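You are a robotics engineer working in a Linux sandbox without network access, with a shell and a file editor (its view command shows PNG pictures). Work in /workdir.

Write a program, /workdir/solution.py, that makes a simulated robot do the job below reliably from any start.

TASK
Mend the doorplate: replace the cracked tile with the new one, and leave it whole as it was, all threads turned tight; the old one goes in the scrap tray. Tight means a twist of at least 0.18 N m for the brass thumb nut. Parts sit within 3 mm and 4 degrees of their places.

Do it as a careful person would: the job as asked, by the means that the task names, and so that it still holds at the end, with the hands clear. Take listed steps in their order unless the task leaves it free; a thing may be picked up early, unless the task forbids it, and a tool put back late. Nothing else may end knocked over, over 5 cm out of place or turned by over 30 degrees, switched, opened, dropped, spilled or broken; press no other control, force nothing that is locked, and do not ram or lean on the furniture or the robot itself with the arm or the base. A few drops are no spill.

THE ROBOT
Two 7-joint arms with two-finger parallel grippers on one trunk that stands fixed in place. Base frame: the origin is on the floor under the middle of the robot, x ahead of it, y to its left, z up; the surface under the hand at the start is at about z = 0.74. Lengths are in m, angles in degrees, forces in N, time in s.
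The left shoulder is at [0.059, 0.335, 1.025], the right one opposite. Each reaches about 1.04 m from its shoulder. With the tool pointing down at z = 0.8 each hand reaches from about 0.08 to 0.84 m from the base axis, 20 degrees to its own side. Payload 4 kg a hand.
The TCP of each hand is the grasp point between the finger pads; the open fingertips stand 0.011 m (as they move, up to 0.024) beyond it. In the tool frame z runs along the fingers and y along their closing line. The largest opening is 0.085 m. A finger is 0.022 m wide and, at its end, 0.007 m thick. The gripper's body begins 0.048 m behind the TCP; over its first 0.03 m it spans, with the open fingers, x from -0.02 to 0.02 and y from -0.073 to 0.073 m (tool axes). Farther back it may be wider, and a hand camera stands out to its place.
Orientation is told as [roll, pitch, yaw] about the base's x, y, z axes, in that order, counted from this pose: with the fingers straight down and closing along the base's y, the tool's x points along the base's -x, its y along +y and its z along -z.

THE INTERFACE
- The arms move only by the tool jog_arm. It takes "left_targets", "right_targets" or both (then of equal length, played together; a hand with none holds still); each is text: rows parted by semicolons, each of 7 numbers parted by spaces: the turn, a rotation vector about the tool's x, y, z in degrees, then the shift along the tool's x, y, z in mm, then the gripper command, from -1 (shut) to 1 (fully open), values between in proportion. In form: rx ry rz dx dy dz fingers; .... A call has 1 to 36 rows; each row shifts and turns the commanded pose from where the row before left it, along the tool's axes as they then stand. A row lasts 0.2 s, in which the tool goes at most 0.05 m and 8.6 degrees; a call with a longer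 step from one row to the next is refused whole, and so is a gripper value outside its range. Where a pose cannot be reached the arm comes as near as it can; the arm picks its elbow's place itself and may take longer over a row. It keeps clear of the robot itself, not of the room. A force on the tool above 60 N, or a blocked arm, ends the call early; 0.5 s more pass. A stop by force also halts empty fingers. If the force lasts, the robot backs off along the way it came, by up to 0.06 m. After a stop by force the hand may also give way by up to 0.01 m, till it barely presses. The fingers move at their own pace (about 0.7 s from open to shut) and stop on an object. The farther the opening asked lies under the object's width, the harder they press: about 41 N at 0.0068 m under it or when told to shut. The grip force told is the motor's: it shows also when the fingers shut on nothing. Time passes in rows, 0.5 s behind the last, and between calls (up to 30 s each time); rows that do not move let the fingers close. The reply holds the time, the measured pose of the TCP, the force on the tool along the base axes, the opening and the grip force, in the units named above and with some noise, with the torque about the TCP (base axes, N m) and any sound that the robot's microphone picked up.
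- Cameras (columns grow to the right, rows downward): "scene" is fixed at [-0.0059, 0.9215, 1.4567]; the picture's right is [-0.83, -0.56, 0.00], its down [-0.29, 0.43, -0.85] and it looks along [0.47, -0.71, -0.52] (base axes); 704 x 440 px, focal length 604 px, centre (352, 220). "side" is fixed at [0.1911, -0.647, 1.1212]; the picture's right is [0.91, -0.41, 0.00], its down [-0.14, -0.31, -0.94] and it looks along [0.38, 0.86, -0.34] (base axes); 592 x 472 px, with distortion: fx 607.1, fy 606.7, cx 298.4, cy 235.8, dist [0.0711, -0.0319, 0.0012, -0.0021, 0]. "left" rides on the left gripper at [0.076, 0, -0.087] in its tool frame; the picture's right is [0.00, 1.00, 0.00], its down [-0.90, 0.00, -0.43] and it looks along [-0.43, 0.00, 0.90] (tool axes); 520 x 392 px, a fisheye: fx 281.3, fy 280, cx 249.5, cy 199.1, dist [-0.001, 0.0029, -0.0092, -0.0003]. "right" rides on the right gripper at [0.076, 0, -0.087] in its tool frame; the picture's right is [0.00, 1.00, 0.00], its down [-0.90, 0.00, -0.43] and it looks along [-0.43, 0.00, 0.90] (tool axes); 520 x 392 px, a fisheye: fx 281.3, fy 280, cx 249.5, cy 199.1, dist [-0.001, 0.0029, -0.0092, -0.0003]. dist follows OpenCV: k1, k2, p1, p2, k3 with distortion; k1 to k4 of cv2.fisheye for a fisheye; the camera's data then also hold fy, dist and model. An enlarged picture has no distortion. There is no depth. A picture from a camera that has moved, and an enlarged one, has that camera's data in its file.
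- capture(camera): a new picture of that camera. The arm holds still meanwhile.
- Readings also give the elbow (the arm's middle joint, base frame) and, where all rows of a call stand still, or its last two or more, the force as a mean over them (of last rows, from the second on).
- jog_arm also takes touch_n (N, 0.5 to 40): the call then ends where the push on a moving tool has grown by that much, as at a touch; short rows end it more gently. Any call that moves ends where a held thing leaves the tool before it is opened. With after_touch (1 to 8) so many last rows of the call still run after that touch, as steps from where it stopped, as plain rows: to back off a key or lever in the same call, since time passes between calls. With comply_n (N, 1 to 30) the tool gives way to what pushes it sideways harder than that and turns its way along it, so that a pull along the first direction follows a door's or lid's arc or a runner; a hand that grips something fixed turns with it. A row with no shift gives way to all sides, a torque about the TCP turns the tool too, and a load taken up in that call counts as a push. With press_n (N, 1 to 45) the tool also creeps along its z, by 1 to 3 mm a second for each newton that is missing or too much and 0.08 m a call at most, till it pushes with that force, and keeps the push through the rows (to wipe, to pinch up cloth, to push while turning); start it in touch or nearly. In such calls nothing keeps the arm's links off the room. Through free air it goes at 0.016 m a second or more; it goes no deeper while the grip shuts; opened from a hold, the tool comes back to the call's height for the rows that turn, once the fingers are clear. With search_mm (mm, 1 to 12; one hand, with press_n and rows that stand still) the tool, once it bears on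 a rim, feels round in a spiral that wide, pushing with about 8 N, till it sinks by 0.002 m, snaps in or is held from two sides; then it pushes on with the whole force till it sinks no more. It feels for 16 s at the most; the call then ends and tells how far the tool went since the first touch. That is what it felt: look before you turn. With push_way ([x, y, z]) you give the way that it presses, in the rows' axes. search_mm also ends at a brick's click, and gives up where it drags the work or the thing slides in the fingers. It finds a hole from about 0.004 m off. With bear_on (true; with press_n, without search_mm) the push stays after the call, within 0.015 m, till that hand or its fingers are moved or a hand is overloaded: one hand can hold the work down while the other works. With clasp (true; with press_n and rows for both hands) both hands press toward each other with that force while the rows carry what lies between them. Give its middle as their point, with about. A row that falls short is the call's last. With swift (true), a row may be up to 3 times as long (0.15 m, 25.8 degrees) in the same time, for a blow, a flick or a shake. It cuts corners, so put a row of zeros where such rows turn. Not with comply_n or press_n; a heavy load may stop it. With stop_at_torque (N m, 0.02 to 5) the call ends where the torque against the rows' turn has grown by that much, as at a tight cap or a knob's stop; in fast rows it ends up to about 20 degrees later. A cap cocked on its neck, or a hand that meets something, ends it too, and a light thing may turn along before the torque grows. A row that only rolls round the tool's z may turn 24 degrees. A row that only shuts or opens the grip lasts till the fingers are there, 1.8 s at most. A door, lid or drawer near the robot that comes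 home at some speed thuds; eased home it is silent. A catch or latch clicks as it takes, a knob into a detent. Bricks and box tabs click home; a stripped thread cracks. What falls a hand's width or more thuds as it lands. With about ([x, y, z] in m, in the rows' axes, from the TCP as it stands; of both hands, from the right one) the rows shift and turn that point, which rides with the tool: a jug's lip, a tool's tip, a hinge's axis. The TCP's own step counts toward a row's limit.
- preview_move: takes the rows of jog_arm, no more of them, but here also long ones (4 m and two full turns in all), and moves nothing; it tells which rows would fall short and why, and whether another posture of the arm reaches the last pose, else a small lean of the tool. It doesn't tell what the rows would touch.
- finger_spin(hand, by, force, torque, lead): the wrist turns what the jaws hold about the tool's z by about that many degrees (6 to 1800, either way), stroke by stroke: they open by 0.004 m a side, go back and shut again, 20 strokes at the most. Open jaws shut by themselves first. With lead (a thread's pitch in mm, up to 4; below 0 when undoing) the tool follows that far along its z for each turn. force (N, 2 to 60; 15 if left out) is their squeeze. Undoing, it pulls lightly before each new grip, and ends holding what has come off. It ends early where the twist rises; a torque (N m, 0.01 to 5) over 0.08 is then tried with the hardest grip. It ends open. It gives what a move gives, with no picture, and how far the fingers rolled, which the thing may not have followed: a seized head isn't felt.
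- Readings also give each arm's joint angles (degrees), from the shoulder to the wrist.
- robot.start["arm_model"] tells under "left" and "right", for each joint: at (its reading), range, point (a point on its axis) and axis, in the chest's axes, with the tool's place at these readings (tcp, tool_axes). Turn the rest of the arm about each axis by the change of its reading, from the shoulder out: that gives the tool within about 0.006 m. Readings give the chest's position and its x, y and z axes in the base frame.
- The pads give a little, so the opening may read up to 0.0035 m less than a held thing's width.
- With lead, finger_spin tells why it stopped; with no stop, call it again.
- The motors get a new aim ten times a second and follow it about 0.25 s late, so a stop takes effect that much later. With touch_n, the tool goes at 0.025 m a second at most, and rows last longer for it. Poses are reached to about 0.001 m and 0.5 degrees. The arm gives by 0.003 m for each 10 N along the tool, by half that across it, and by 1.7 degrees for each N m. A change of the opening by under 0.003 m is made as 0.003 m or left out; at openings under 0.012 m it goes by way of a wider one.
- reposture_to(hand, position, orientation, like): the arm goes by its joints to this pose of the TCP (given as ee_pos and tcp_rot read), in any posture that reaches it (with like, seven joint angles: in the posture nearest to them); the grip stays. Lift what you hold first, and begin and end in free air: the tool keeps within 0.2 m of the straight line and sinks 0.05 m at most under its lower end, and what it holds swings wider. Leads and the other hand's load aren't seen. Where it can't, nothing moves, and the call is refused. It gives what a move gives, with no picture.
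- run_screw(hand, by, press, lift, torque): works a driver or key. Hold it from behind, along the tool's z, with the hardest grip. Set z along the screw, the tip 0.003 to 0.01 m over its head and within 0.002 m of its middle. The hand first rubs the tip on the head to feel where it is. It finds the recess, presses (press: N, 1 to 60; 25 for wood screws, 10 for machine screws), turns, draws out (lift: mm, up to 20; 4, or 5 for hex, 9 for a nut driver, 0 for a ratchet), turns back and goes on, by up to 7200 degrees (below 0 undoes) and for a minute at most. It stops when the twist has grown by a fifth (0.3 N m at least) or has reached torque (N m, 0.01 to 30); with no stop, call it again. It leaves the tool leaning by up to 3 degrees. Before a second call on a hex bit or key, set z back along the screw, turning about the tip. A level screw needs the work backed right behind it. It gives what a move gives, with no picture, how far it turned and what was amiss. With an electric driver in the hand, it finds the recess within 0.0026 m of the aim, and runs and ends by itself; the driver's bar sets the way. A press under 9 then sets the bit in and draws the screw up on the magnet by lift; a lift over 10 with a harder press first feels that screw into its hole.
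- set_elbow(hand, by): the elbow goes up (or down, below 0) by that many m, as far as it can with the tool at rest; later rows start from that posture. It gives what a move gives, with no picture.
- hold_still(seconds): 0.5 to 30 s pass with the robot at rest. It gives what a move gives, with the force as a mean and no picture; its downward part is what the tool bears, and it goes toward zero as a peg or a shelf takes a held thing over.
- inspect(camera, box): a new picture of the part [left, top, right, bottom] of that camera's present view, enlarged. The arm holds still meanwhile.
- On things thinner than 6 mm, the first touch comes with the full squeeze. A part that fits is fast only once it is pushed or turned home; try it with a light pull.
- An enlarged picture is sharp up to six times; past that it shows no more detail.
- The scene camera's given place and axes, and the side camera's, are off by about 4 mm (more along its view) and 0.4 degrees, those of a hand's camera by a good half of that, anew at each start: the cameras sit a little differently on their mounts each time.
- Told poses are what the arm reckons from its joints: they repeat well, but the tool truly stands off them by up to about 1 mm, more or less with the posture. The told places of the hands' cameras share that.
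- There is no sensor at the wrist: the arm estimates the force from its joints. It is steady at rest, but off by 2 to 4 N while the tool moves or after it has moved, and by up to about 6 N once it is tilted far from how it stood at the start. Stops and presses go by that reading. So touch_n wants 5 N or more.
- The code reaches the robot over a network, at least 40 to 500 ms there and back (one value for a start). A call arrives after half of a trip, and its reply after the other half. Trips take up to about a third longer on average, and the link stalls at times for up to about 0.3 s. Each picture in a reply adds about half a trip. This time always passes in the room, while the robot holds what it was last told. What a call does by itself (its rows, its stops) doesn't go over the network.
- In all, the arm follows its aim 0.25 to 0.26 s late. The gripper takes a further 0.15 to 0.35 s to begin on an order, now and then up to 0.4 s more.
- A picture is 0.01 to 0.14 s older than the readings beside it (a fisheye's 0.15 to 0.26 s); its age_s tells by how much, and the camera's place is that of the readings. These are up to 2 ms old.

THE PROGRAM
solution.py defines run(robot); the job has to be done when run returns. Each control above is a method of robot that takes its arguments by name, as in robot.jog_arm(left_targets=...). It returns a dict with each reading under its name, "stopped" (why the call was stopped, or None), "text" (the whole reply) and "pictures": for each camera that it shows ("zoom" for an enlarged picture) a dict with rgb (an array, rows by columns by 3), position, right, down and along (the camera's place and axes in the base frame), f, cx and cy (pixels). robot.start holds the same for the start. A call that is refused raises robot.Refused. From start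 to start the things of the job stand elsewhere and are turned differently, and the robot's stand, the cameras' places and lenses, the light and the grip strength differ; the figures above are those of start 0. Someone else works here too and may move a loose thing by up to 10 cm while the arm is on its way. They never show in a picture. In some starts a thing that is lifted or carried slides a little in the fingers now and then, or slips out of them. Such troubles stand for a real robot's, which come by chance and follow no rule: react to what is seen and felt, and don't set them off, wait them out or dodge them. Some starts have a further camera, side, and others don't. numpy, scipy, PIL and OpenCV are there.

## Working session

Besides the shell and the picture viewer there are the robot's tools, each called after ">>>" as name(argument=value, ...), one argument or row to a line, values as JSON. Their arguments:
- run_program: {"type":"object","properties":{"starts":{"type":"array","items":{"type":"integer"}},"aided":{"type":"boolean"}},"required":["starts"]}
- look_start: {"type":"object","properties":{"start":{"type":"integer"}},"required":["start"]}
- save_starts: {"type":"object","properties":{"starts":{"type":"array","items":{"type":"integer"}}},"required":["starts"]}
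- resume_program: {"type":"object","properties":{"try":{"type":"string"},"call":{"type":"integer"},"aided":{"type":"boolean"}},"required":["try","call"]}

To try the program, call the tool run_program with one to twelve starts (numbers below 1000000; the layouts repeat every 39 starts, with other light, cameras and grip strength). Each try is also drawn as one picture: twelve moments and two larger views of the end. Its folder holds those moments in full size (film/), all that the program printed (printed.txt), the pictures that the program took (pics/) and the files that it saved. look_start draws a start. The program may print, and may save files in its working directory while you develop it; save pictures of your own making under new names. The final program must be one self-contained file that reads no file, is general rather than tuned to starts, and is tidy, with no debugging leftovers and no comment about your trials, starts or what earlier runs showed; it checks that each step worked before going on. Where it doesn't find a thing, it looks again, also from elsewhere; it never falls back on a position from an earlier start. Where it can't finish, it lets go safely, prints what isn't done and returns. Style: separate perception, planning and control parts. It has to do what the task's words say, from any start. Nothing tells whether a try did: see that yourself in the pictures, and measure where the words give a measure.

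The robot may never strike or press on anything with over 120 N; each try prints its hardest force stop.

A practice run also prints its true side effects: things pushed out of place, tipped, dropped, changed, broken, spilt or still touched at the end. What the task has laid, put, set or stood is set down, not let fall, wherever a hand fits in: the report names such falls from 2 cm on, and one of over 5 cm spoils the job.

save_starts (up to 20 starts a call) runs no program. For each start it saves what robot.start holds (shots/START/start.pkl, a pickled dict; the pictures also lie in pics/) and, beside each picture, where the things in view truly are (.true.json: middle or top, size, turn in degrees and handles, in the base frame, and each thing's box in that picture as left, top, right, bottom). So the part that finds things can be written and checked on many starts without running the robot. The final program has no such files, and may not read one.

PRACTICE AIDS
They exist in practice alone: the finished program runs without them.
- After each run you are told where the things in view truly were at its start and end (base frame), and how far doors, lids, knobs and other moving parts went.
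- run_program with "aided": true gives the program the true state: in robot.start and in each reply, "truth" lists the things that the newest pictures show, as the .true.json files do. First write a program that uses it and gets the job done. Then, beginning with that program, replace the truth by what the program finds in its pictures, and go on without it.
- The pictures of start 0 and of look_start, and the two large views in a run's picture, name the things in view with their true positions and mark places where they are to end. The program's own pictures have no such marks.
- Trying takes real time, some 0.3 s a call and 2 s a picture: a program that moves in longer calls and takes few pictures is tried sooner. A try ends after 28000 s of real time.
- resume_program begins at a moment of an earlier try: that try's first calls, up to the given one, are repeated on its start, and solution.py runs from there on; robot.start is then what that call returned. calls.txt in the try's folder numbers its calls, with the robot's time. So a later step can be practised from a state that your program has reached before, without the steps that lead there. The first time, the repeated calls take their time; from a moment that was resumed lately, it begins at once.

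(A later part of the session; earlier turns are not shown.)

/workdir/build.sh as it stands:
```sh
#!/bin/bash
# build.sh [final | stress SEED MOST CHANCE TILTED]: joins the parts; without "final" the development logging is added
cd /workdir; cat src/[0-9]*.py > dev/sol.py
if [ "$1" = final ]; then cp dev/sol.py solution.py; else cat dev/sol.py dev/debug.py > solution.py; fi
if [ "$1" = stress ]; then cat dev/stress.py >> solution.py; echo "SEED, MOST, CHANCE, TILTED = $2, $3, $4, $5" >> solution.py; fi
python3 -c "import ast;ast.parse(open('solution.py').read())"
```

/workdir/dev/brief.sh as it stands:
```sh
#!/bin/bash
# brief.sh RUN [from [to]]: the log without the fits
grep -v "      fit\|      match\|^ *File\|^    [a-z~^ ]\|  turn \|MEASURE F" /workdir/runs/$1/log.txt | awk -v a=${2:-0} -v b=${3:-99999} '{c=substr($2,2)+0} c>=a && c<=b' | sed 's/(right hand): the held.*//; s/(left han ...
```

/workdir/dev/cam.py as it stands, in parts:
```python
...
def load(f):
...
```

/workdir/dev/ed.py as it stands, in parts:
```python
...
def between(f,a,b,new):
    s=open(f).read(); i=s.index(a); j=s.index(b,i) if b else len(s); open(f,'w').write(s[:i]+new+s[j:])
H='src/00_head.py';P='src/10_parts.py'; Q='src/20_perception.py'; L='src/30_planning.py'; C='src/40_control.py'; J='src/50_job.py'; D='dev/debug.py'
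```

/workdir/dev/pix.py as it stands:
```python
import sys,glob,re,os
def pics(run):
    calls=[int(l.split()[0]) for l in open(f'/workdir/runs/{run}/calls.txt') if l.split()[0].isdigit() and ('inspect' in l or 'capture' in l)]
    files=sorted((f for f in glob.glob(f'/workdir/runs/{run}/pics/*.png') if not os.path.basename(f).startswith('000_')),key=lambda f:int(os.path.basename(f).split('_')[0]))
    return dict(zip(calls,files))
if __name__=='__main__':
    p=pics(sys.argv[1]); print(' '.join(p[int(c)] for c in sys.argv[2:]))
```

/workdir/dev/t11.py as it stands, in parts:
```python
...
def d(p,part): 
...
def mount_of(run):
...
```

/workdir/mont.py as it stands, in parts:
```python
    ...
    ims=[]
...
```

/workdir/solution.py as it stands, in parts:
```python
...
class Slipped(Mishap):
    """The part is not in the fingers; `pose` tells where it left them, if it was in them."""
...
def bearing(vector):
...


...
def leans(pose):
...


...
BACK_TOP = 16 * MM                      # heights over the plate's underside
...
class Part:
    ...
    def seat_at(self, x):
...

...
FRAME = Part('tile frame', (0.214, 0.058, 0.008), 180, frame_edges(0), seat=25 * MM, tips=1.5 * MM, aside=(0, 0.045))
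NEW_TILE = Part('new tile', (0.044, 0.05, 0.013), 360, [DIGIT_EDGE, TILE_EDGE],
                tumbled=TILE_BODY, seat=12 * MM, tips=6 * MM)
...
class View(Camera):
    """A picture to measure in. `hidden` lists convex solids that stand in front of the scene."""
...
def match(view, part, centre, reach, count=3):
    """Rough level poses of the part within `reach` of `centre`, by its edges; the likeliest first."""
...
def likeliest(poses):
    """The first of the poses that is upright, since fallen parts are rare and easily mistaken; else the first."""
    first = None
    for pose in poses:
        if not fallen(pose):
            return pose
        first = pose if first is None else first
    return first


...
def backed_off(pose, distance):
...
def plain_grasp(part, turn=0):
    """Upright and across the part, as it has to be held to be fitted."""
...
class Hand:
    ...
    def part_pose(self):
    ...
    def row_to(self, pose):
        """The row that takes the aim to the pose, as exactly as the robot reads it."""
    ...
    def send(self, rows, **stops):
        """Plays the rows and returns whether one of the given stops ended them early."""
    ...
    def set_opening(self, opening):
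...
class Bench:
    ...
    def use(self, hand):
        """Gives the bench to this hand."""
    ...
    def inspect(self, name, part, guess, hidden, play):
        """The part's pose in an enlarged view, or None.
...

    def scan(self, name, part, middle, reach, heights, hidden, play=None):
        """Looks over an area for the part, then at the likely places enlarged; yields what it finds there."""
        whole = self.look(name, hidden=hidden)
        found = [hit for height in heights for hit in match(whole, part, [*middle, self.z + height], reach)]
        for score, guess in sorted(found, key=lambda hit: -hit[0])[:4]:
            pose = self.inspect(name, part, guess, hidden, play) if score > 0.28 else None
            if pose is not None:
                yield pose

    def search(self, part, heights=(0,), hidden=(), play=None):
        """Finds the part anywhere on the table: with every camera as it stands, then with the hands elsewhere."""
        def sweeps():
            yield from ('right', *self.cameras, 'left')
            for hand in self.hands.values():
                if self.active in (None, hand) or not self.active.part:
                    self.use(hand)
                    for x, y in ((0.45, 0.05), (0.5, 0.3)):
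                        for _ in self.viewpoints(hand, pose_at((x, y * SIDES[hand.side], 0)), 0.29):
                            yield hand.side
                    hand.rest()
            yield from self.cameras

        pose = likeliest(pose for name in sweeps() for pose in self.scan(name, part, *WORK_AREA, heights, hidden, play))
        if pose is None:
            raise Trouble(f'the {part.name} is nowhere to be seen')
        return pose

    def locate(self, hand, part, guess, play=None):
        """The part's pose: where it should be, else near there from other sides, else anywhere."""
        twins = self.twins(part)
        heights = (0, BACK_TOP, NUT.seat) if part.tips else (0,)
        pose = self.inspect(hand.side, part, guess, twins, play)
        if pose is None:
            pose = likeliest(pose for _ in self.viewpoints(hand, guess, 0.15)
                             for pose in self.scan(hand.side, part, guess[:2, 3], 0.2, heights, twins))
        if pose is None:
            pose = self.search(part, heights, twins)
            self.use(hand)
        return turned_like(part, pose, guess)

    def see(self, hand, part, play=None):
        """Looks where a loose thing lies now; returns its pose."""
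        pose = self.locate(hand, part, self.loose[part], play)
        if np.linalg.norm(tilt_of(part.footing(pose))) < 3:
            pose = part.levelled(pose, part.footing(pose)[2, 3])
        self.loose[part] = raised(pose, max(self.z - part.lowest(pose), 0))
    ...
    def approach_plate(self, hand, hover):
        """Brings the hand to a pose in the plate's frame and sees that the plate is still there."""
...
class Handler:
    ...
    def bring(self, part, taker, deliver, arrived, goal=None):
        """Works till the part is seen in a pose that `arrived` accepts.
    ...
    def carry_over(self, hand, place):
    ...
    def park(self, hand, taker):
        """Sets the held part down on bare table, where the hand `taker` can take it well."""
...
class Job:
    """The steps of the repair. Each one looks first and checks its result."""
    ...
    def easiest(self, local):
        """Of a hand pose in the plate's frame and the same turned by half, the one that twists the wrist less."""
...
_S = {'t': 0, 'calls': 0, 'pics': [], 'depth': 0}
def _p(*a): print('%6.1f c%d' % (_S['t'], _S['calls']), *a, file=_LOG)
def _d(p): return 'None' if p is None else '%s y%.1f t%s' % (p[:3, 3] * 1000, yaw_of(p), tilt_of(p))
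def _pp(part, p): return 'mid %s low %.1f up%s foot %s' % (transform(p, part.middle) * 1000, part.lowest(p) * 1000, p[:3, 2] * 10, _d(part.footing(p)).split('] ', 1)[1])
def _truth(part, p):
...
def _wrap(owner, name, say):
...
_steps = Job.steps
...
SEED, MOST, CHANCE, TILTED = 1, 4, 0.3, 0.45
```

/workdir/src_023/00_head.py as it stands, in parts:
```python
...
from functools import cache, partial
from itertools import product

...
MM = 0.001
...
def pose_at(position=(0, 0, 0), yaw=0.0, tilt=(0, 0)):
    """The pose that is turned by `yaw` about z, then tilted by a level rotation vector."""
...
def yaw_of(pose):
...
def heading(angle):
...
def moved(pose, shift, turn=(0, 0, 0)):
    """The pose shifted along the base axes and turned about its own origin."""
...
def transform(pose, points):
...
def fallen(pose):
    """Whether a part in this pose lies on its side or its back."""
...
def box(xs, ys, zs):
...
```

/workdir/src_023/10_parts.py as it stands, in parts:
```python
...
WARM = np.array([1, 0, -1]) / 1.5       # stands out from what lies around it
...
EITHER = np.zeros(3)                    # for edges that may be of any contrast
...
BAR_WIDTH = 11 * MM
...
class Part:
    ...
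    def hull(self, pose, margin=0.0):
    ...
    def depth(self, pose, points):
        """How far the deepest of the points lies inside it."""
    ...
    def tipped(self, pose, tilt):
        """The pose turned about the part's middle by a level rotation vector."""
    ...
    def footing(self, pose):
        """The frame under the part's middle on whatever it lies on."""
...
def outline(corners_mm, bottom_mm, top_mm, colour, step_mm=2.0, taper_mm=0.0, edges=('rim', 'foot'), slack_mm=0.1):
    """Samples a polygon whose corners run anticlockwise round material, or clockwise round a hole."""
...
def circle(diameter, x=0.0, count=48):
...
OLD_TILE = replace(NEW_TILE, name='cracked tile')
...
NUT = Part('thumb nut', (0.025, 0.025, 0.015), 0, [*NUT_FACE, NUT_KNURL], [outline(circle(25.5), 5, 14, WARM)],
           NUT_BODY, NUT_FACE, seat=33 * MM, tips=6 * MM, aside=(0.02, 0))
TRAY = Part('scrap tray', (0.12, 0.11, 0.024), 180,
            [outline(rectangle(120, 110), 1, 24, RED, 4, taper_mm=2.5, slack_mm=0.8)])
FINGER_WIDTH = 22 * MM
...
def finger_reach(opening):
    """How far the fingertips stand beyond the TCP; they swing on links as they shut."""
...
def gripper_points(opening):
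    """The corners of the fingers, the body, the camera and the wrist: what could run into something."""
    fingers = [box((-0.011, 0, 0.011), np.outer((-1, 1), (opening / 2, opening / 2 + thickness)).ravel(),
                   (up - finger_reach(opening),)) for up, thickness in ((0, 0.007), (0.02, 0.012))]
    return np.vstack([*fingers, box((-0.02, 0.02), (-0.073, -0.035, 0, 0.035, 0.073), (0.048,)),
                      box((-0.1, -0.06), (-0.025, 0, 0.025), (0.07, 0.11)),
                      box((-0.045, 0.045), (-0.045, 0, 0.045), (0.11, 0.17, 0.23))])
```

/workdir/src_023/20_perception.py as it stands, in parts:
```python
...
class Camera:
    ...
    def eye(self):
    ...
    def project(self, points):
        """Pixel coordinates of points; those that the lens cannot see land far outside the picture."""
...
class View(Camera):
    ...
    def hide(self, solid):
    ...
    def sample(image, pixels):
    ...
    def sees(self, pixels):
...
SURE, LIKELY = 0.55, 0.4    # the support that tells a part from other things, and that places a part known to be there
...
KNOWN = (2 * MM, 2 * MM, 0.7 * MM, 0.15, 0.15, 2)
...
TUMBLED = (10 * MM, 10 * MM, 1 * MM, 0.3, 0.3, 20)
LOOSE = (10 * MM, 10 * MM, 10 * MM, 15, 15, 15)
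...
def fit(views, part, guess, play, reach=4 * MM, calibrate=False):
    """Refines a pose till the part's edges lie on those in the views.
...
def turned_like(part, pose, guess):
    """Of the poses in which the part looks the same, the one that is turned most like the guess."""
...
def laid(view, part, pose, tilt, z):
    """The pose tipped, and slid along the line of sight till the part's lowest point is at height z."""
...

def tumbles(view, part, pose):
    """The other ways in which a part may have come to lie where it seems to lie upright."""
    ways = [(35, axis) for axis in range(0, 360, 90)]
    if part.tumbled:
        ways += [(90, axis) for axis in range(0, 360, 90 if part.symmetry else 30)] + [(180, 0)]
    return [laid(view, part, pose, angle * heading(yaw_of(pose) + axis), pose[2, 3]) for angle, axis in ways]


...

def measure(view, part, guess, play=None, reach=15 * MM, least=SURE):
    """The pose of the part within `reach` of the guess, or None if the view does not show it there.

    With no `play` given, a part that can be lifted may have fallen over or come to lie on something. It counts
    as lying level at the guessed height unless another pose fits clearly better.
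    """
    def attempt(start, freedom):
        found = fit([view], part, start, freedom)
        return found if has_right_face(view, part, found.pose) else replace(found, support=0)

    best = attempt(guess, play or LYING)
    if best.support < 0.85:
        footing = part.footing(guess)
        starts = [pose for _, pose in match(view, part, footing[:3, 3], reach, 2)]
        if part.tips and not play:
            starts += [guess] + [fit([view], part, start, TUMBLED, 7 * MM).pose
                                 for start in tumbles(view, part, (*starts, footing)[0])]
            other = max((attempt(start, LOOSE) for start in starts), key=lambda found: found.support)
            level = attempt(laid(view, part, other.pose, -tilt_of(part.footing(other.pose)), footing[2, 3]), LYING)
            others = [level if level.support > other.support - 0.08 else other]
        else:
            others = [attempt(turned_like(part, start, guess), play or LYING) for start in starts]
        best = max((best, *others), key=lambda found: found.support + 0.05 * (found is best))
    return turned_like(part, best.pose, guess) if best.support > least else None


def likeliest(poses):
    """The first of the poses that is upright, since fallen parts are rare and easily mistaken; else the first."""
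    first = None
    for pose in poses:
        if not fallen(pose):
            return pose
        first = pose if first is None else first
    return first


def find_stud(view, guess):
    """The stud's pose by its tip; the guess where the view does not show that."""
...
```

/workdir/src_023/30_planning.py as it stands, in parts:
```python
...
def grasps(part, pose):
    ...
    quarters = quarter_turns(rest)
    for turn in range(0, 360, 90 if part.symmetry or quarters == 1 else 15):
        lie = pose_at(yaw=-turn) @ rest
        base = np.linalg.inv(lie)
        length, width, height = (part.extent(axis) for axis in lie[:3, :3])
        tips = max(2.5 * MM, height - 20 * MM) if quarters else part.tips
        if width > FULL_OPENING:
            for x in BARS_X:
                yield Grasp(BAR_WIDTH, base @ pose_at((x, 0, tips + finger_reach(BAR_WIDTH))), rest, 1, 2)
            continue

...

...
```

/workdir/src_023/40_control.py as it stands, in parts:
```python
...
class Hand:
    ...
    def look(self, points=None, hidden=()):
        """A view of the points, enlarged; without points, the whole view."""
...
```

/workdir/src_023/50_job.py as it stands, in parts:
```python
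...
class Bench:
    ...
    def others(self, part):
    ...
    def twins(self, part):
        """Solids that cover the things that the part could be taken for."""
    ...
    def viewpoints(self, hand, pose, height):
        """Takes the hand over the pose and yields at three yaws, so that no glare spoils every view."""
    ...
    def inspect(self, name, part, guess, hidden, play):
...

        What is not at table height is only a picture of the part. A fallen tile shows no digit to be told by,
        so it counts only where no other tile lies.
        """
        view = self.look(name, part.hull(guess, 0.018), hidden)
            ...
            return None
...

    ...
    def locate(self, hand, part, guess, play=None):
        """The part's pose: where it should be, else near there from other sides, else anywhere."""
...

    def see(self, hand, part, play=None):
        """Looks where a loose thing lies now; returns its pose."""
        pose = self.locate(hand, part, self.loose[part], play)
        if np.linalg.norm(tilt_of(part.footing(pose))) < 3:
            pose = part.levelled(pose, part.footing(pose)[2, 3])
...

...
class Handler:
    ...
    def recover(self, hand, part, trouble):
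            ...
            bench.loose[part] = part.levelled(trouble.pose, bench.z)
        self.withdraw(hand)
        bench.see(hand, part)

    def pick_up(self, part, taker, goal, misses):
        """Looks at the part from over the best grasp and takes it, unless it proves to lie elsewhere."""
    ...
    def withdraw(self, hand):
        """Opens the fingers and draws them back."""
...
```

```bash
cd /workdir && dev/brief.sh 024_start24 515 640 | grep -v " rest \|RECOV" | cut -c1-175 | head -20; dev/brief.sh 024_start24 372 403 | grep -v " rest \|RECOV" | cut -c1-175
```

```text
1039.6 c515 see left thumb nut mid [529.8 -94. 747.9] low 740.4 foot y-169.2 TRUTH brass t err [-0.2 0. 0.9] tilt 0
1039.6 c515 GRASP left thumb nut right steps 0 effort 0.0 awk 0.0 twist 16 w25 hand [529.8 -94. 770.5] y-169.2
1043.5 c518 see left thumb nut mid [529.9 -93.7 748.1] low 740.6 foot y-169.2 TRUTH brass t err [-0.1 0.3 1.1] tilt 0
1049.5 c520 feel right short -0.5 xy[-0.3 -0.7] F[-0.5 -0.1 0.6] w34.7 j[ 27 48 1 89 -1 43 -15]
1051.0 c521 shut left thumb nut w26.0 f28 [529.8 -94.3 770.3] y-169.2 t[ 0. -0.1]
1057.9 c525 hold [ 0.2 -0.1 -29.7] y0.0 t[ 0.1 -0.2]
1142.8 c586 feel right short 6.3 xy[ 0.1 -0.5] F[-0.4 -0.2 1.5] w26.0 touch j[ 33 54 11 65 -10 61 -71]
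 804.8 c372 FORCED DROP tile frame [571.1 -85. 794.6] y-59.6
 815.2 c381 see tile frame mid [512.7 -32.8 757.2] low 740.2 up[-2.1 0. 9.8] foot y-72.3 t[ -0.3 -12.1] TRUTH tile fr err [-0.3 1.2 1.2] tilt 12
 815.2 c381 GRASP tile frame right steps 0 effort 0.0 awk 0.4 twist 106 w58 hand [509.1 -32.7 773.8] y107.7 t[ -0.3 -12.1]
 824.2 c384 see tile frame mid [511.5 -33.1 756.9] low 740.2 up[-2.1 0. 9.8] foot y-72.4 t[ -0.2 -12. ] TRUTH tile fr err [-1.5 0.9 0.9] tilt 12
 829.7 c386 feel right short -0.7 xy[-0.5 -0.2] F[-0.6 1. -0.1] w68.0 j[ 54 46 26 99 -22 30 -92]
 832.0 c387 shut tile frame w58.0 f35 [507.3 -33. 773.6] y107.6 t[ -0.5 -12.2]
 839.1 c392 hold [ -0. 0.1 -21.7] y179.9 t[-0.1 -0.6]
 846.4 c395 feel right short 5.9 xy[-0.2 0.4] F[-0.7 1.1 -0.6] w58.0 touch j[ 28 60 17 59 -16 64 -61]
 853.9 c402 see tile frame mid [ 661.2 -104.3 769.7] low 765.7 foot y-49.5 TRUTH tile fr err [-0.8 0.7 0.7] tilt 0
 853.9 c402 == fitting the left thumb nut [ 660.6 -104.4 740.2] y-49.3
 853.9 c402 GRASP left thumb nut right steps 0 effort 0.0 awk 0.0 twist 8 w25 hand [ 541.1 -105.5 770.4] y-162.8
```

```bash
cd /workdir && awk '{c=substr($2,2)+0} c>=525 && c<=600' runs/024_start24/log.txt | cut -c1-150 | grep -v "match" | head -40; python3 mont.py /tmp/m.png 4 380 $(python3 dev/pix.py 024_start24 493 525 527 ) $(python3 -c "
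import sys; sys.path.insert(0,'dev'); import pix
p=pix.pics('024_start24'); print(' '.join([p[c] for c in p if 570<c<600][-5:]))")
```

```text
1057.9 c525       fit left thumb nut 1.00 [588.  -20.  794.6] y130.9 t[0.2 0.3] d[0.  0.2 0.3]
1057.9 c525   hold [  0.2  -0.1 -29.7] y0.0 t[ 0.1 -0.2]
1057.9 c525       fit doorplate 0.44 [ 660.3 -104.2  740.2] y-49.3 t[0.1 0.1] d[-0.3  0.2 -0. ]
1060.0 c527       fit doorplate 0.30 [ 660.7 -104.6  740.2] y-49.3 t[0.1 0.1] d[ 0.1 -0.2 -0. ]
1060.0 c527       fit doorplate 0.24 [ 658.  -107.3  740.3] y-52.0 t[0. 0.] d[ 2.5 -0.3  0.1]
1060.0 c527     MEASURE FAILED doorplate
1066.7 c532       fit doorplate 0.46 [ 660.8 -103.2  739.6] y130.9 t[0.2 0.3] d[ 0.3  1.2 -0.6]
1066.7 c532       fit doorplate 0.46 [ 660.8 -103.2  739.6] y130.9 t[0.2 0.3] d[ 0.3  1.2 -0.6]
1066.7 c532     MEASURE FAILED doorplate
1068.8 c534       fit doorplate 0.22 [ 691.  -138.2  739.3] y131.0 t[0.1 0.1] d[ 0.4  3.7 -0.9]
1068.8 c534       fit doorplate 0.22 [ 691.  -138.2  739.3] y131.0 t[0.1 0.1] d[ 0.4  3.7 -0.9]
1068.8 c534     MEASURE FAILED doorplate
1077.4 c539       fit doorplate 0.26 [ 653.5 -110.2  740.6] y126.2 t[-0.  0.] d[0.4 1.7 0.4]
1077.4 c539       fit doorplate 0.26 [ 653.5 -110.2  740.6] y126.2 t[-0.  0.] d[0.4 1.7 0.4]
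1077.4 c539     MEASURE FAILED doorplate
1085.7 c544       fit doorplate 0.30 [ 658.6 -105.8  740.1] y129.4 t[-0.  -0.1] d[ 0.5  1.2 -0.1]
1085.7 c544       fit doorplate 0.18 [ 659.9 -108.   740.3] y128.6 t[0. 0.] d[-0.7  1.4  0.1]
1085.7 c544     MEASURE FAILED doorplate
1087.8 c546       fit doorplate 0.28 [627.1 -68.8 740.4] y126.5 t[0. 0.] d[-0.9  0.6  0.2]
1087.8 c546       fit doorplate 0.26 [628.2 -68.2 740.4] y128.4 t[-0.  0.] d[0.1 1.2 0.2]
1087.8 c546     MEASURE FAILED doorplate
1089.9 c548       fit doorplate 0.23 [597.8 -29.6 740.5] y128.3 t[-0.  0.] d[-0.3  2.4  0.3]
1089.9 c548       fit doorplate 0.23 [597.8 -29.6 740.5] y128.3 t[-0.  0.] d[-0.3  2.4  0.3]
1089.9 c548     MEASURE FAILED doorplate
1095.0 c552       fit doorplate 0.17 [ 659.7 -107.9  740.4] y128.7 t[0. 0.] d[-0.3  2.1  0.2]
1095.0 c552       fit doorplate 0.17 [ 659.7 -107.2  740.3] y129.0 t[0. 0.] d[-0.3  0.3  0. ]
1095.0 c552     MEASURE FAILED doorplate
1097.2 c554       fit doorplate 0.28 [627.2 -68.8 740.5] y126.5 t[0. 0.] d[-0.3 -1.3  0.3]
1097.2 c554       fit doorplate 0.28 [628.4 -67.9 740.5] y128.0 t[0. 0.] d[-1.6  2.1  0.2]
1097.2 c554     MEASURE FAILED doorplate
1099.3 c556       fit doorplate 0.22 [598.1 -29.3 740.5] y128.0 t[-0. -0.] d[0.6 0.7 0.3]
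1099.3 c556       fit doorplate 0.22 [598.1 -29.3 740.5] y128.0 t[-0. -0.] d[0.6 0.7 0.3]
1099.3 c556     MEASURE FAILED doorplate
1099.3 c558       fit doorplate 0.17 [656.8 -95.  739.2] y131.0 t[-0.2  0.2] d[-0.7  0.  -1. ]
1099.3 c558       fit doorplate 0.17 [656.8 -95.  739.2] y131.0 t[-0.2  0.2] d[-0.7  0.  -1. ]
1099.3 c558     MEASURE FAILED doorplate
1099.3 c559       fit doorplate 0.20 [ 687.4 -130.2  739.2] y130.9 t[-0.2  0.2] d[-0.1  2.3 -1. ]
1099.3 c559       fit doorplate 0.20 [ 687.3 -130.1  739.2] y130.9 t[-0.2  0.2] d[ 2.3 -0.1 -1. ]
1099.3 c559     MEASURE FAILED doorplate
1099.3 c560       fit doorplate 0.17 [624.2 -57.5 739.2] y131.0 t[-0.2  0.2] d[-0.8 -2.5 -1.1]
```

View /tmp/m.png

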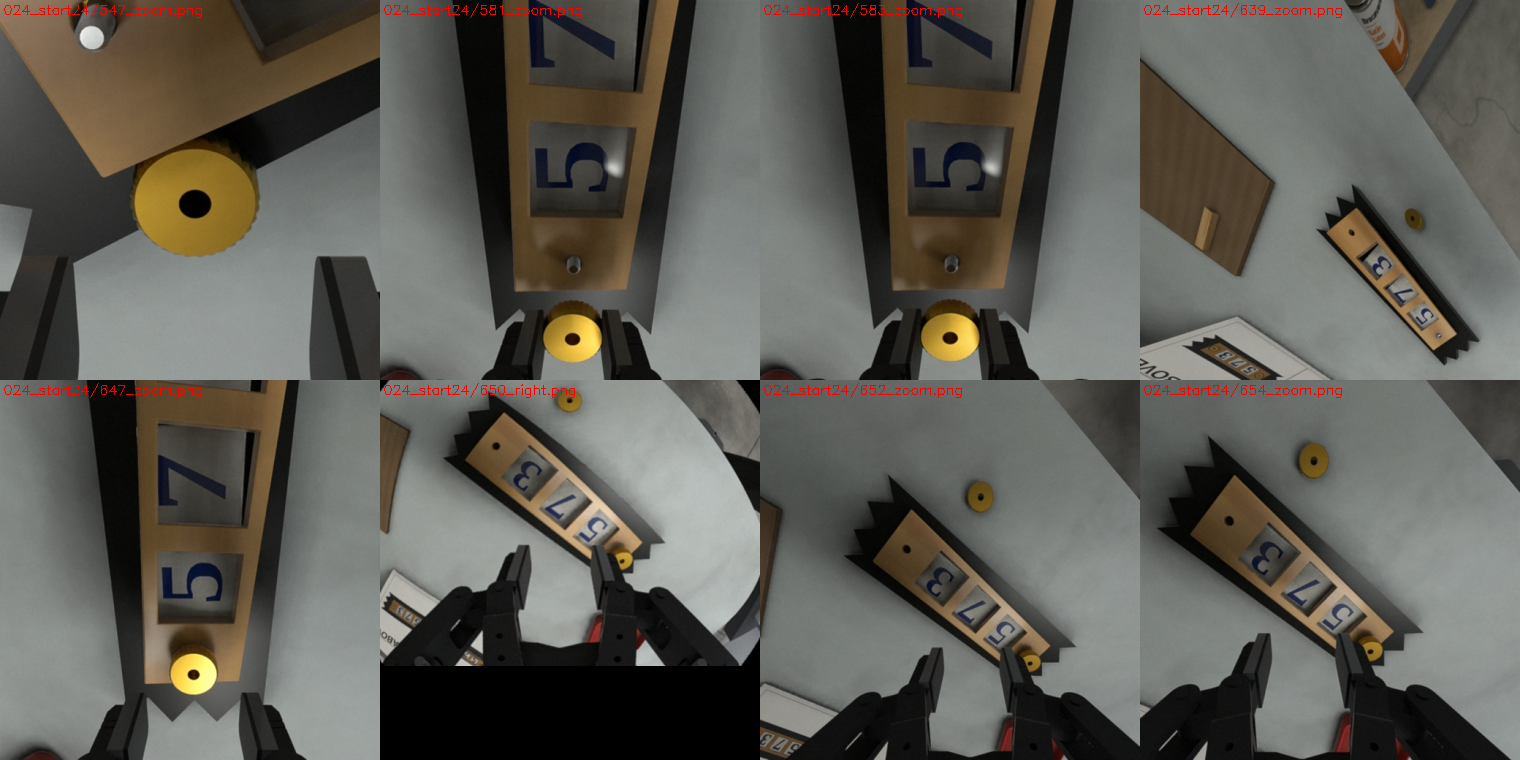

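```bash
cd /workdir && cat dev/t11.py; echo ------; cat dev/t23.py; cat runs/024_start22/pics/533_zoom.json | head -c 900; grep -m3 "mount" runs/024_start22/log.txt
```

```text
# replays measure() on recorded pictures: run call part x y z yaw
import sys,re,time; sys.path.insert(0,'/workdir/dev')
import sol; from sol import *; from cam import load; from pix import pics
np.set_printoptions(precision=1,suppress=True)
def d(p,part): 
    if p is None: return 'None'
    f=part.footing(p); return 'mid %s low %.1f up%s foot y%.0f t%s'%(transform(p,part.middle)*1000,part.lowest(p)*1000,p[:3,2]*10,yaw_of(f),tilt_of(f))
def mount_of(run):
    m=[l for l in open(f'/workdir/runs/{run}/log.txt') if ' mount ' in l][1].split(' mount ')[1]
    v=[float(x) for x in re.findall(r'-?\d+\.?\d*',m)]; return pose_at(np.array(v[:3])*MM,v[3],v[4:6])
def draw(v,part,pose,size=380):
    walls=part.tumbled if part.tumbled and pose[2,2]<0.6 else part.outlines
    e=find_edges(v,walls,pose,0.6*MM); m=np.abs(e.misfit(v,pose)); px=v.project(transform(pose,e.points))
    k=size/max(v.rgb.shape[:2]); im=cv2.resize(v.rgb[...,::-1].astype('u1'),None,fx=k,fy=k,interpolation=cv2.INTER_CUBIC)
    noise=np.hypot(max(w.slack for w in walls),0.3*e.scale)
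    for p,w,dd in zip(px,e.weight,m):
        c=(0,0,255) if w==0 else (255,0,255) if dd>3*noise else (0,255,255) if w<0.7 else (0,255,0)
        cv2.circle(im,(int((p[0]+.5)*k),int((p[1]+.5)*k)),1,c,-1)
    out=np.zeros((size,size,3),'u1'); out[:im.shape[0],:im.shape[1]]=im; return out
LOG=[]
_fit=sol.fit
def lfit(views,part,guess,*a,**k):
    o=_fit(views,part,guess,*a,**k); LOG.append(o); return o
sol.fit=lfit
def case(file,mount,part,p,y,show=3):
    v=View(load(file),mount); LOG.clear(); t=time.time(); g=pose_at(np.array(p)*MM,y)
    r=measure(v,part,g); print(file[-28:],'%.1fs'%(time.time()-t),d(r,part))
    for o in sorted(LOG,key=lambda o:-o.support)[:show]: print('      %.2f'%o.support,d(o.pose,part))
    return draw(v,part,r if r is not None else max(LOG,key=lambda o:o.support).pose)
if __name__=='__main__':
    run='016_start17'; M=mount_of(run); P=pics(run)
    ims=[case(P[c],M,NUT,p,0,5) for c,p in ((320,(405,29,739.5)),(329,(401,23,739.5)),(336,(401,23,739.5)),(338,(401,23,755.5)))]
    cv2.imwrite('/workdir/pics/m1.png',np.hstack(ims))
------
from t15 import *
from t20 import handpose
C=[x for x in cases('nut') if not x[0].startswith('016')]
np.set_printoptions(precision=2)
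E=replace(NUT,outlines=NUT_FACE+[outline(circle(25.3),5.2,14.4,EITHER,slack_mm=0.2)])
R=[]
for run,c,f,M,p,b,h,nm in C:
    v=View(load(f),M); H=handpose(f)
    for s in gripper_solids(H,0.024): v.hide(s)
    g=pose_at(p[:3,3],yaw_of(p)); g=moved(g,(v.eye-g[:3,3])*(-b*MM)/(v.eye-g[:3,3])[2])
    r=[]
    for part in (NUT,E):
        o=fit([v],part,g,HELD); l=np.linalg.inv(H)@o.pose
        r+=[l[0,3]*1e3,l[1,3]*1e3,(o.pose[2,3]-g[2,3])*1e3,tilt_of(l)[1],o.support]
    R.append(r)
R=np.array(R); print(len(R)); print(np.median(R,0)); print(R.std(0)); D=R[:,5:]-R[:,:5]; print('diff',np.median(D,0),D.std(0),np.abs(D).max(0))
idx=np.argsort(-np.abs(D[:,0]))[:4]; ims=[[],[]]
for i in idx:
    run,c,f,M,p,b,h,nm=C[i]; print(run,c,R[i])
    v=View(load(f),M); H=handpose(f)
    for s in gripper_solids(H,0.024): v.hide(s)
    g=pose_at(p[:3,3],yaw_of(p)); g=moved(g,(v.eye-g[:3,3])*(-b*MM)/(v.eye-g[:3,3])[2])
    for k,part in enumerate((NUT,E)):
        o=fit([v],part,g,HELD); K=1600; im=draw(v,part,o.pose,K); x,y=(v.project(transform(o.pose,part.middle))*K/max(v.rgb.shape[:2])).astype(int)
        im=np.pad(im,((200,200),(200,200),(0,0))); ims[k].append(im[y:y+400,x:x+400])
cv2.imwrite('/tmp/m.png',np.vstack([np.hstack(r) for r in ims]))
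{"position": [0.4463, -0.0845, 0.9771], "right": [0.578, 0.816, 0.0007], "down": [0.7374, -0.5228, 0.4277], "along": [0.3493, -0.2467, -0.9039], "f": 1129.6, "cx": 415.9, "cy": 605.4, "age_s": 0.164}  41.3 c24       fit doorplate 0.90 [547.1 -23.1 740.9] y90.7 t[ 0.1 -0.1] d[1.1 2.1 0.9] mount [2.1 0.6 0.7] y-0.0 t[-0.1  0.1]
  55.4 c28       fit doorplate 0.90 [547.  -23.1 739.8] y90.7 t[ 0. -0.] d[-0.  0.  0.] mount [ 2.2 -0.1  1.7] y-0.0 t[-0.2  0.1]
 462.0 c186       fit doorplate 0.86 [544.6 -22.3 739.7] y-87.1 t[-0.  0.] d[-1.5 -0.1 -0.1] mount [-0.1 -0.4 -1. ] y0.0 t[-0.2  0.1]
```

```bash
cd /workdir && df -h /workdir | tail -1 && cat dev/ed.py && python3 - <<'E'
import sys; sys.path.insert(0,'dev')
def sub(p,a,b):
    s=open(p).read(); assert s.count(a)==1,(p,a,s.count(a)); open(p,'w').write(s.replace(a,b))
H,P,Q,L,C,J=['src/'+f for f in ('00_head.py','10_parts.py','20_perception.py','30_planning.py','40_control.py','50_job.py')]
sub(H,"from itertools import product","from itertools import combinations, product")
sub(L,"base @ pose_at((x, 0, tips + finger_reach(BAR_WIDTH)))","base @ pose_at((0, x, tips + finger_reach(BAR_WIDTH)))")
sub(P,"""    fingers = [box((-0.011, 0, 0.011), np.outer((-1, 1), (opening / 2, opening / 2 + thickness)).ravel(),
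                   (up - finger_reach(opening),)) for up, thickness in ((0, 0.007), (0.02, 0.012))]
""","""    fingers = [box(np.linspace(-0.5, 0.5, 5) * FINGER_WIDTH,
                   np.outer((-1, 1), (opening / 2, opening / 2 + 7 * MM + up / 4)).ravel(),
                   (up - finger_reach(opening),)) for up in np.arange(0, 0.031, 0.005)]
""")
sub(P,'"""The corners of the fingers, the body','"""Points on the fingers, the body')
sub(P,"""TRAY = Part(""","""COLLAR = replace(NUT, name='collar', outlines=[outline(circle(16), 15, 15, EITHER)])
TRAY = Part(""")
s=open(Q).read()
a=s.index("def tumbles("); b=s.index("def measure(")
s=s[:a]+'''def tumbles(part):
    """The other ways in which a part may have come to lie where it seems upright: angles, and axes in its frame."""
    ways = [(35, axis) for axis in range(0, 360, 90)]
    if part.tumbled:
        ways += [(90, axis) for axis in range(0, 360, 90 if part.symmetry else 30)] + [(180, 0)]
    return ways


def has_right_face(view, part, pose):
    """Tells a nut's back by its collar, a tile's by its blankness, and the cracked tile by its brown chip."""
    def warmth(x, y, z, size):
        steps = np.linspace(-size, size, 15)
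        pixels = view.project(transform(pose, box(x + steps, y + steps, (z,)) * MM))
        return view.sample(view.rgb, pixels[None]) @ WARM

    if not part.tumbled or abs(pose[2, 2]) < 0.6:
        return True
    if not part.symmetry:
        top = pose @ pose_at(2 * part.middle, tilt=(180, 0)) if fallen(pose) else pose
        return (fit([view], COLLAR, top, KNOWN, 2 * MM).support > SURE) == fallen(pose)
    if fallen(pose):
        return np.ptp(np.percentile(warmth(0, 0, 0, 17), (3, 60))) < 10
    return (np.median(warmth(0, 0, 13, 2)) - np.median(warmth(-12, -5, 13, 2)) > 10) == (part is OLD_TILE)


'''+s[b:]
open(Q,'w').write(s)
sub(Q,"""            starts += [guess] + [fit([view], part, start, TUMBLED, 7 * MM).pose
                                 for start in tumbles(view, part, (*starts, footing)[0])]
""","""            upright = (*starts, footing)[0]
            tumbled = [laid(view, part, upright, angle * heading(yaw_of(upright) + axis), upright[2, 3])
                       for angle, axis in tumbles(part)]
            starts += [guess] + [fit([view], part, start, TUMBLED, 7 * MM).pose for start in tumbled]
""")
sub(Q,"def likeliest(poses):",'''def crossing(sights):
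    """The point where lines of sight, each given by an eye and a point, come nearest to each other."""
    ways = [(point - eye) / np.linalg.norm(point - eye) for eye, point in sights]
    across = [np.eye(3) - np.outer(way, way) for way in ways]
    return np.linalg.solve(sum(across), sum(matrix @ eye for matrix, (eye, _) in zip(across, sights)))


def triangulate(views, part, guess):
    """The pose that suits several views, since a single one leaves a small part's distance and lie in doubt."""
    def best_of(starts):
        fits = [fit(views, part, start, LOOSE) for start in starts]
        return max(fits, key=lambda found: found.support
                   + 0.1 * sum(has_right_face(view, part, found.pose) for view in views)).pose

    sightings = [(view.eye, measure(view, part, guess, least=LIKELY)) for view in views]
    starts = [guess]
    for pair in combinations([(eye, pose) for eye, pose in sightings if pose is not None], 2):
        middle = crossing([(eye, transform(pose, part.middle)) for eye, pose in pair])
        starts += [moved(pose, middle - transform(pose, part.middle)) for _, pose in pair]
    best = best_of(starts)
    yaw = yaw_of(part.footing(best))
    upright = pose_at(transform(best, part.middle) - part.middle, yaw)
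    return best_of([best, upright, *(part.tipped(upright, angle * heading(yaw + axis)) for angle, axis in tumbles(part))])


def likeliest(poses):''')
sub(J,'''    def see(self, hand, part, play=None):
        """Looks where a loose thing lies now; returns its pose."""
        pose = self.locate(hand, part, self.loose[part], play)
''','''    def see(self, hand, part, play=None, wary=False):
        """Looks where a loose thing lies now, from three sides if that is a surprise; returns its pose."""
        guess = self.loose[part]
        pose = self.locate(hand, part, guess, play)
        surprise = wary or np.abs(part.hull(pose) - part.hull(guess))[:, 2].max() > 2.5 * MM
        if surprise and (fallen(pose) or not part.symmetry):
            views = [self.look(hand.side, part.hull(pose, 0.025), self.twins(part))
                     for _ in self.viewpoints(hand, pose, 0.12)]
            pose = turned_like(part, triangulate(views, part, pose), guess)
''')
sub(J,"""        self.withdraw(hand)
        bench.see(hand, part)

    def pick_up""","""        self.withdraw(hand)
        bench.see(hand, part, wary=True)

    def pick_up""")
sub(J,'''        What is not at table height is only a picture of the part. A fallen tile shows no digit to be told by,
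        so it counts only where no other tile lies.
''','''        What is not at table height is only a picture of the part. What lies inside another tile or nut is that
        other one; and a fallen tile, which shows no digit to be told by, must not even lie behind another.
''')
sub(J,'''        if not fallen(pose):
            return pose
        for other, at in self.others(part).items():
            if other.size == part.size:
                view.hide(other.hull(at))
        return pose if view.sees(view.project(transform(pose, [[part.middle]]))) else None
''','''        middle = transform(pose, [part.middle])
        for other, at in self.others(part).items() if part.tumbled else ():
            if other.size == part.size:
                view.hide(other.hull(at))
                if other.depth(at, middle) > -4 * MM:
                    return None
        return pose if not fallen(pose) or view.sees(view.project(middle[None])) else None
''')
E
awk 'length>120' src/*.py; dev/brief.sh 024_start9 241 245; awk '{c=substr($2,2)+0} c>=242 && c<=256' runs/024_start9/log.txt | cut -c1-150 | head -30
```

```text
/dev/vda        252G  3.4G   78G   5% /
def sub(f,a,b,n=1):
    s=open(f).read(); assert s.count(a)>=1,(f,a); assert n==0 or s.count(a)==1,('many',f,a); open(f,'w').write(s.replace(a,b))
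def between(f,a,b,new):
    s=open(f).read(); i=s.index(a); j=s.index(b,i) if b else len(s); open(f,'w').write(s[:i]+new+s[j:])
H='src/00_head.py';P='src/10_parts.py'; Q='src/20_perception.py'; L='src/30_planning.py'; C='src/40_control.py'; J='src/50_job.py'; D='dev/debug.py'
    return best_of([best, upright, *(part.tipped(upright, angle * heading(yaw + axis)) for angle, axis in tumbles(part))])
 510.5 c241 feel right short 9.6 xy[-0.4 0.4] F[-0.2 -0.6 0.2] w44.0 touch j[-32 47 -28 118 -19 35 -48]
 515.1 c246       fit new tile 0.43 [ 383.4 -225.2  763.8] y-163.7 t[-86.3 -25.3] d[-1.7  3.1 -0.7]
 515.1 c246       fit new tile 0.46 [ 384.1 -228.   765. ] y-163.9 t[-83.1 -24.1] d[-1.   0.4  0.5]
 515.1 c246       fit new tile 0.43 [ 383.4 -225.2  763.8] y-163.7 t[-86.3 -25.3] d[-0.3  1.5 -0.7]
 515.1 c246     MEASURE FAILED new tile
 523.8 c249   rest right j[ -7  -4  -5 121   0  64   2]
 528.3 c252       match new tile r0.20 0.20[ 379.4 -186.9] 0.18[ 360.8 -201.2] 0.17[ 228.  -305.5]
 528.3 c252       match new tile r0.20 0.19[ 375.1 -206.9] 0.18[ 240.8 -196.9] 0.17[ 436.5 -215.5]
 528.3 c252       match new tile r0.20 0.18[ 388.  -144.1] 0.18[ 365.1 -212.6] 0.18[ 405.1 -212.6]
 534.1 c255       match new tile r0.20 0.53[385.1 -54.1] 0.21[388.  -76.9] 0.21[385.1 -28.4]
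 534.1 c255       match new tile r0.20 0.46[390.8 -65.5] 0.32[386.5 -36.9] 0.22[393.7 -88.4]
 534.1 c255       match new tile r0.20 0.39[392.2 -71.2] 0.24[393.7 -48.4] 0.22[390.8 -94.1]
```

```bash
cd /workdir && python3 mont.py /tmp/m.png 3 460 $(python3 dev/pix.py 024_start9 246 252 255) 
```

```text
(no output)
```

View /tmp/m.png

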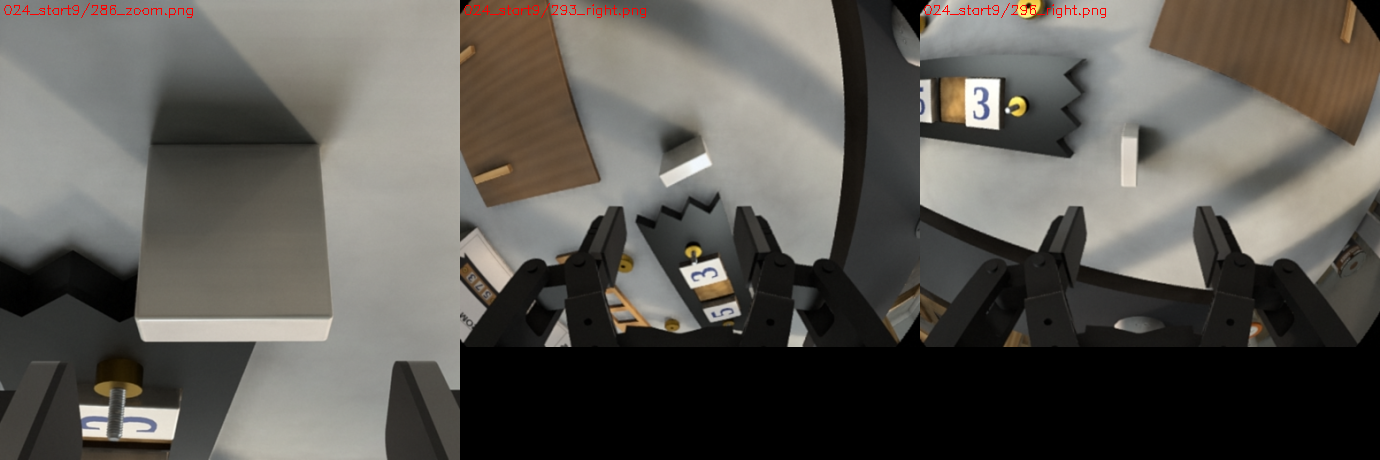

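```bash
cd /workdir && python3 - <<'E'
import sys; sys.path.insert(0,'dev')
from ed import *
sub(Q,"""    return best_of([best, upright, *(part.tipped(upright, angle * heading(yaw + axis)) for angle, axis in tumbles(part))])
""","""    tumbled = [part.tipped(upright, angle * heading(yaw + axis)) for angle, axis in tumbles(part)]
    return best_of([best, upright, *tumbled])
""")
sub(Q,"""    for pose in poses:
        if not fallen(pose):""","""    for pose in poses:
        if pose is not None and not fallen(pose):""")
sub(Q,"""    \"\"\"The first of the poses that is upright, since fallen parts are rare and easily mistaken; else the first.\"\"\"""",
"""    \"\"\"The first upright pose, since fallen parts are rare and easily mistaken; else the first that is not None.\"\"\"""")
between(J,"    def scan(self","    def search(self",'''    def scan(self, name, part, middle, reach, heights, hidden, play=None):
        """Looks over an area for the part, then at the likely places enlarged; yields what it makes of each."""
        whole = self.look(name, hidden=hidden)
        found = [hit for height in heights for hit in match(whole, part, [*middle, self.z + height], reach)]
        for score, guess in sorted(found, key=lambda hit: -hit[0])[:4]:
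            if score > 0.28:
                yield self.inspect(name, part, guess, hidden, play)

''')
between(J,"    def locate(self","    def see(self",'''    def locate(self, hand, part, guess, play=None):
        """The part's pose: where it should be, else there or near there from other sides, else anywhere."""
        def from_other_sides():
            for _ in self.viewpoints(hand, guess, 0.15):
                yield self.inspect(hand.side, part, guess, twins, play)
                yield from self.scan(hand.side, part, guess[:2, 3], 0.2, heights, twins)

        twins = self.twins(part)
        heights = (0, BACK_TOP, NUT.seat) if part.tips else (0,)
        pose = self.inspect(hand.side, part, guess, twins, play)
        if pose is None:
            pose = likeliest(from_other_sides())
        if pose is None:
            pose = self.search(part, heights, twins)
            self.use(hand)
        return turned_like(part, pose, guess)

''')
E
cat > dev/torture.py <<'E'


# ---------------- development only: repeated drops on and near the plate ----------------
_T = {'n': 0}
def _things():
    t = _S.get('truth') or []
    return t['things'] if isinstance(t, dict) else t
def _save_views(o, views, part, guess):
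    _T['n'] += 1
    pickle.dump(dict(calls=_S['calls'], mount=views[0].mount, clear=[np.packbits(v.clear) for v in views], part=part.name, guess=guess, out=o,
                     truth=_things(), pics=[{**v.picture, 'rgb': cv2.imencode('.png', v.picture['rgb'])[1]} for v in views]), open('tri%02d.pkl' % _T['n'], 'wb'))
    return '  TRI %d from %s%s' % (_T['n'], _pp(part, guess), _truth(part, guess))
_wrap(None, 'triangulate', _save_views)
def _torture(job, part, seat, count, spread):
    bench, handler, hand = job.bench, job.handler, job.hand
    rng = np.random.default_rng(int(abs(bench.robot.start['pictures']['scene']['position'][0]) * 1e5) + SEED + len(part.name))
    for k in range(count):
        state = {'dropped': False}; t0 = _S['t']
        def deliver():
            if state['dropped']: return handler.park(hand, hand)
            place = bench.plate @ seat
            way = hand.part_pose[:3, 3] - place[:3, 3]; way = heading(bearing(way) + rng.uniform(-40, 40))
            target = place[:2, 3] + way * rng.uniform(*spread)
            yaw = yaw_of(turned_like(part, place, hand.part_pose)) if part.symmetry else yaw_of(hand.part_pose)
            yaw += rng.uniform(-15, 15)
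            before = pose_at([*(target + way * 0.015), bench.z], yaw)
            handler.carry_over(hand, before)
            shut = hand.opening; pose = hand.part_pose; hand.part = None; hand.opening = hand.width + 0.012
            speed = rng.uniform(0, 0.015)
            hand.send([hand.row_to(moved(hand.aim, (*(-way * speed), 0))) for _ in range(3)]); hand.set_opening(shut)
            state['dropped'] = True
            _p('FORCED DROP', part.name, _d(pose))
            raise Slipped(f'the {part.name} was dropped for practice', pose)
        handler.bring(part, hand, deliver, lambda pose: state['dropped'] and not leans(pose) and pose[2, 3] < bench.z + 4 * MM)
        bench.approach_plate(hand, backed_off(job.easiest(FRAME.seat_at(0) @ plain_grasp(FRAME).hand), 0.08))
        _p('DONE DROP %s in %.0f s' % (part.name, _S['t'] - t0), ' '.join('%s:z%.0f/t%s' % (x['name'][:8].replace(' ', ''), x['centre'][2] * 1000, x.get('tilt')) for x in _things() if 'centre' in x and any(w in x['name'] for w in ('tile frame', 'number', 'nut', 'new', 'cracked'))))
def _torture_steps(job):
    _S['job'] = job
    steps = _steps(job); (left, right) = job.nuts
    out = steps[:3] + [('nut drops', lambda: _torture(job, left, job.nuts[left], COUNTS[0], (0.0, 0.06)))]
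    if any(COUNTS[1:]):
        out += steps[3:5] + [('frame drops', lambda: _torture(job, FRAME, FRAME.seat_at(0), COUNTS[1], (0.0, 0.08)))]
        out += steps[5:6] + [('tile drops', lambda: _torture(job, NEW_TILE, job.pocket, COUNTS[2], (0.0, 0.08)))]
    def one(name, step):
        def f():
            _p('==', name, _d(job.bench.plate))
            try: step()
            except Exception: _p(traceback.format_exc()); raise
        return name, f
    return [one(*s) for s in out]
Job.steps = _torture_steps
_real_print = print
def print(*a, **k):
    if k or not str(a[0]).startswith('Trying'): _real_print(*a, **k)
E
cat >> build.sh <<'E'
if [ "$1" = torture ]; then cat dev/torture.py >> solution.py; echo "SEED, COUNTS = $2, ($3, $4, $5)" >> solution.py; fi
E
./build.sh torture 0 2 0 0; awk 'length>120' src/*.py
cat > dev/t25.py <<'E'
from t11 import *
def truthcase(run,calls,p):
    M=mount_of(run); P=pics(run)
    for c in calls:
        v=View(load(P[c]),M); t=time.time(); r=measure(v,NUT,pose_at(np.array(p)*MM)); print(run,c,d(r,NUT),'%.1fs'%(time.time()-t))
truthcase('024_start22',[480,483],(464,-124,739.8))
truthcase('024_start6',[628,636,639],(384,152,739.8))
truthcase('024_start24',[143,146,149,156],(656,-203,740))
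E
cd dev && python3 t25.py
cat > t26.py <<'E'
import glob
from t11 import *
S=[]
for log in sorted(glob.glob('/workdir/runs/02[0-4]_*/log.txt')):
    run=log.split('/')[-2]
    try: M=mount_of(run); P=pics(run)
    except Exception: continue
    for l in open(log):
        m=re.match(r'\s*[\d.]+ c(\d+)\s+see \w+ thumb nut mid \[(.*?)\].*err \[(.*?)\] tilt (\d+)',l)
        if not m or int(m[1]) not in P or m[4] not in('0','180'): continue
        mid=np.array(m[2].split(),float); err=np.array(m[3].split(),float)
        if np.abs(err).max()>2.5: continue
        v=View(load(P[int(m[1])]),M)
        S.append((fit([v],COLLAR,pose_at(mid*MM-NUT.middle),KNOWN,2*MM).support,int(m[4]),run,m[1]))
u=np.array([s[0] for s in S if s[1]==0]); print(len(u),np.percentile(u,[50,90,99,100])*100)
print(sorted([s for s in S if s[1]==0])[-6:]); print([s for s in S if s[1]==180])
E
python3 t26.py
```

```text
024_start22 480 mid [ 464.5 -123.9  747.4] low 739.8 up[ 0.  0. 10.] foot y0 t[-0.  0.] 0.0s
024_start22 483 mid [ 465.4 -125.1  747.2] low 739.7 up[ 0. -0. 10.] foot y-0 t[0. 0.] 0.8s
024_start6 628 mid [381.8 150.6 747.3] low 739.8 up[-0. -0. 10.] foot y0 t[ 0. -0.] 0.7s
024_start6 636 mid [384.4 151.7 744.9] low 735.1 up[-1.4 -1.4  9.8] foot y-0 t[ 8.1 -8. ] 0.8s
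024_start6 639 mid [383.5 150.8 742.5] low 733.0 up[-1.2 -1.2  9.9] foot y-0 t[ 6.9 -6.7] 0.8s
024_start24 143 mid [ 656.4 -203.7  747.7] low 740.2 up[-0. -0. 10.] foot y-0 t[ 0. -0.] 0.0s
024_start24 146 mid [ 656.4 -203.8  747.7] low 740.2 up[ 0.  0. 10.] foot y0 t[-0.  0.] 0.0s
024_start24 149 mid [ 656.4 -203.7  747.7] low 740.2 up[-0.  0. 10.] foot y0 t[-0. -0.] 0.0s
024_start24 156 mid [ 656.3 -204.   747.7] low 740.2 up[-0.  0. 10.] foot y0 t[-0. -0.] 0.0s
223 [ 0.   1.5  5.  22.8]
[(np.float64(0.03710991602214747), 0, '024_start5', '339'), (np.float64(0.041886263727502884), 0, '024_start1', '490'), (np.float64(0.04253348528205083), 0, '024_start20', '308'), (np.float64(0.05212220974161515), 0, '022_start19', '313'), (np.float64(0.05519894294266716), 0, '024_start14', '391'), (np.float64(0.2282339324076966), 0, '024_start19', '474')]
[(np.float64(0.30916160339553656), 180, '024_start1', '91'), (np.float64(0.4623149776899826), 180, '024_start1', '95'), (np.float64(0.3887652527122066), 180, '024_start1', '104'), (np.float64(0.26824121634289405), 180, '024_start1', '113'), (np.float64(0.9999999999999999), 180, '024_start19', '368'), (np.float64(0.3784476617353371), 180, '024_start19', '371'), (np.float64(0.9999999999999999), 180, '024_start19', '375'), (np.float64(0.37226116413158117), 180, '024_start22', '480'), (np.float64(0.41056718080798277), 180, '024_start22', '483'), (np.float64(0.453083671523865), 180, '024_start22', '562'), (np.float64(0.0), 180, '024_start5', '395'), (np.float64(0.3847020519451614), 180, '024_start5', '399'), (np.float64(0.16640001465625645), 180, '024_start6', '628'), (np.float64(0.3972979303037825), 180, '024_start6', '636'), (np.float64(0.361202365728087), 180, '024_start6', '639')]
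```

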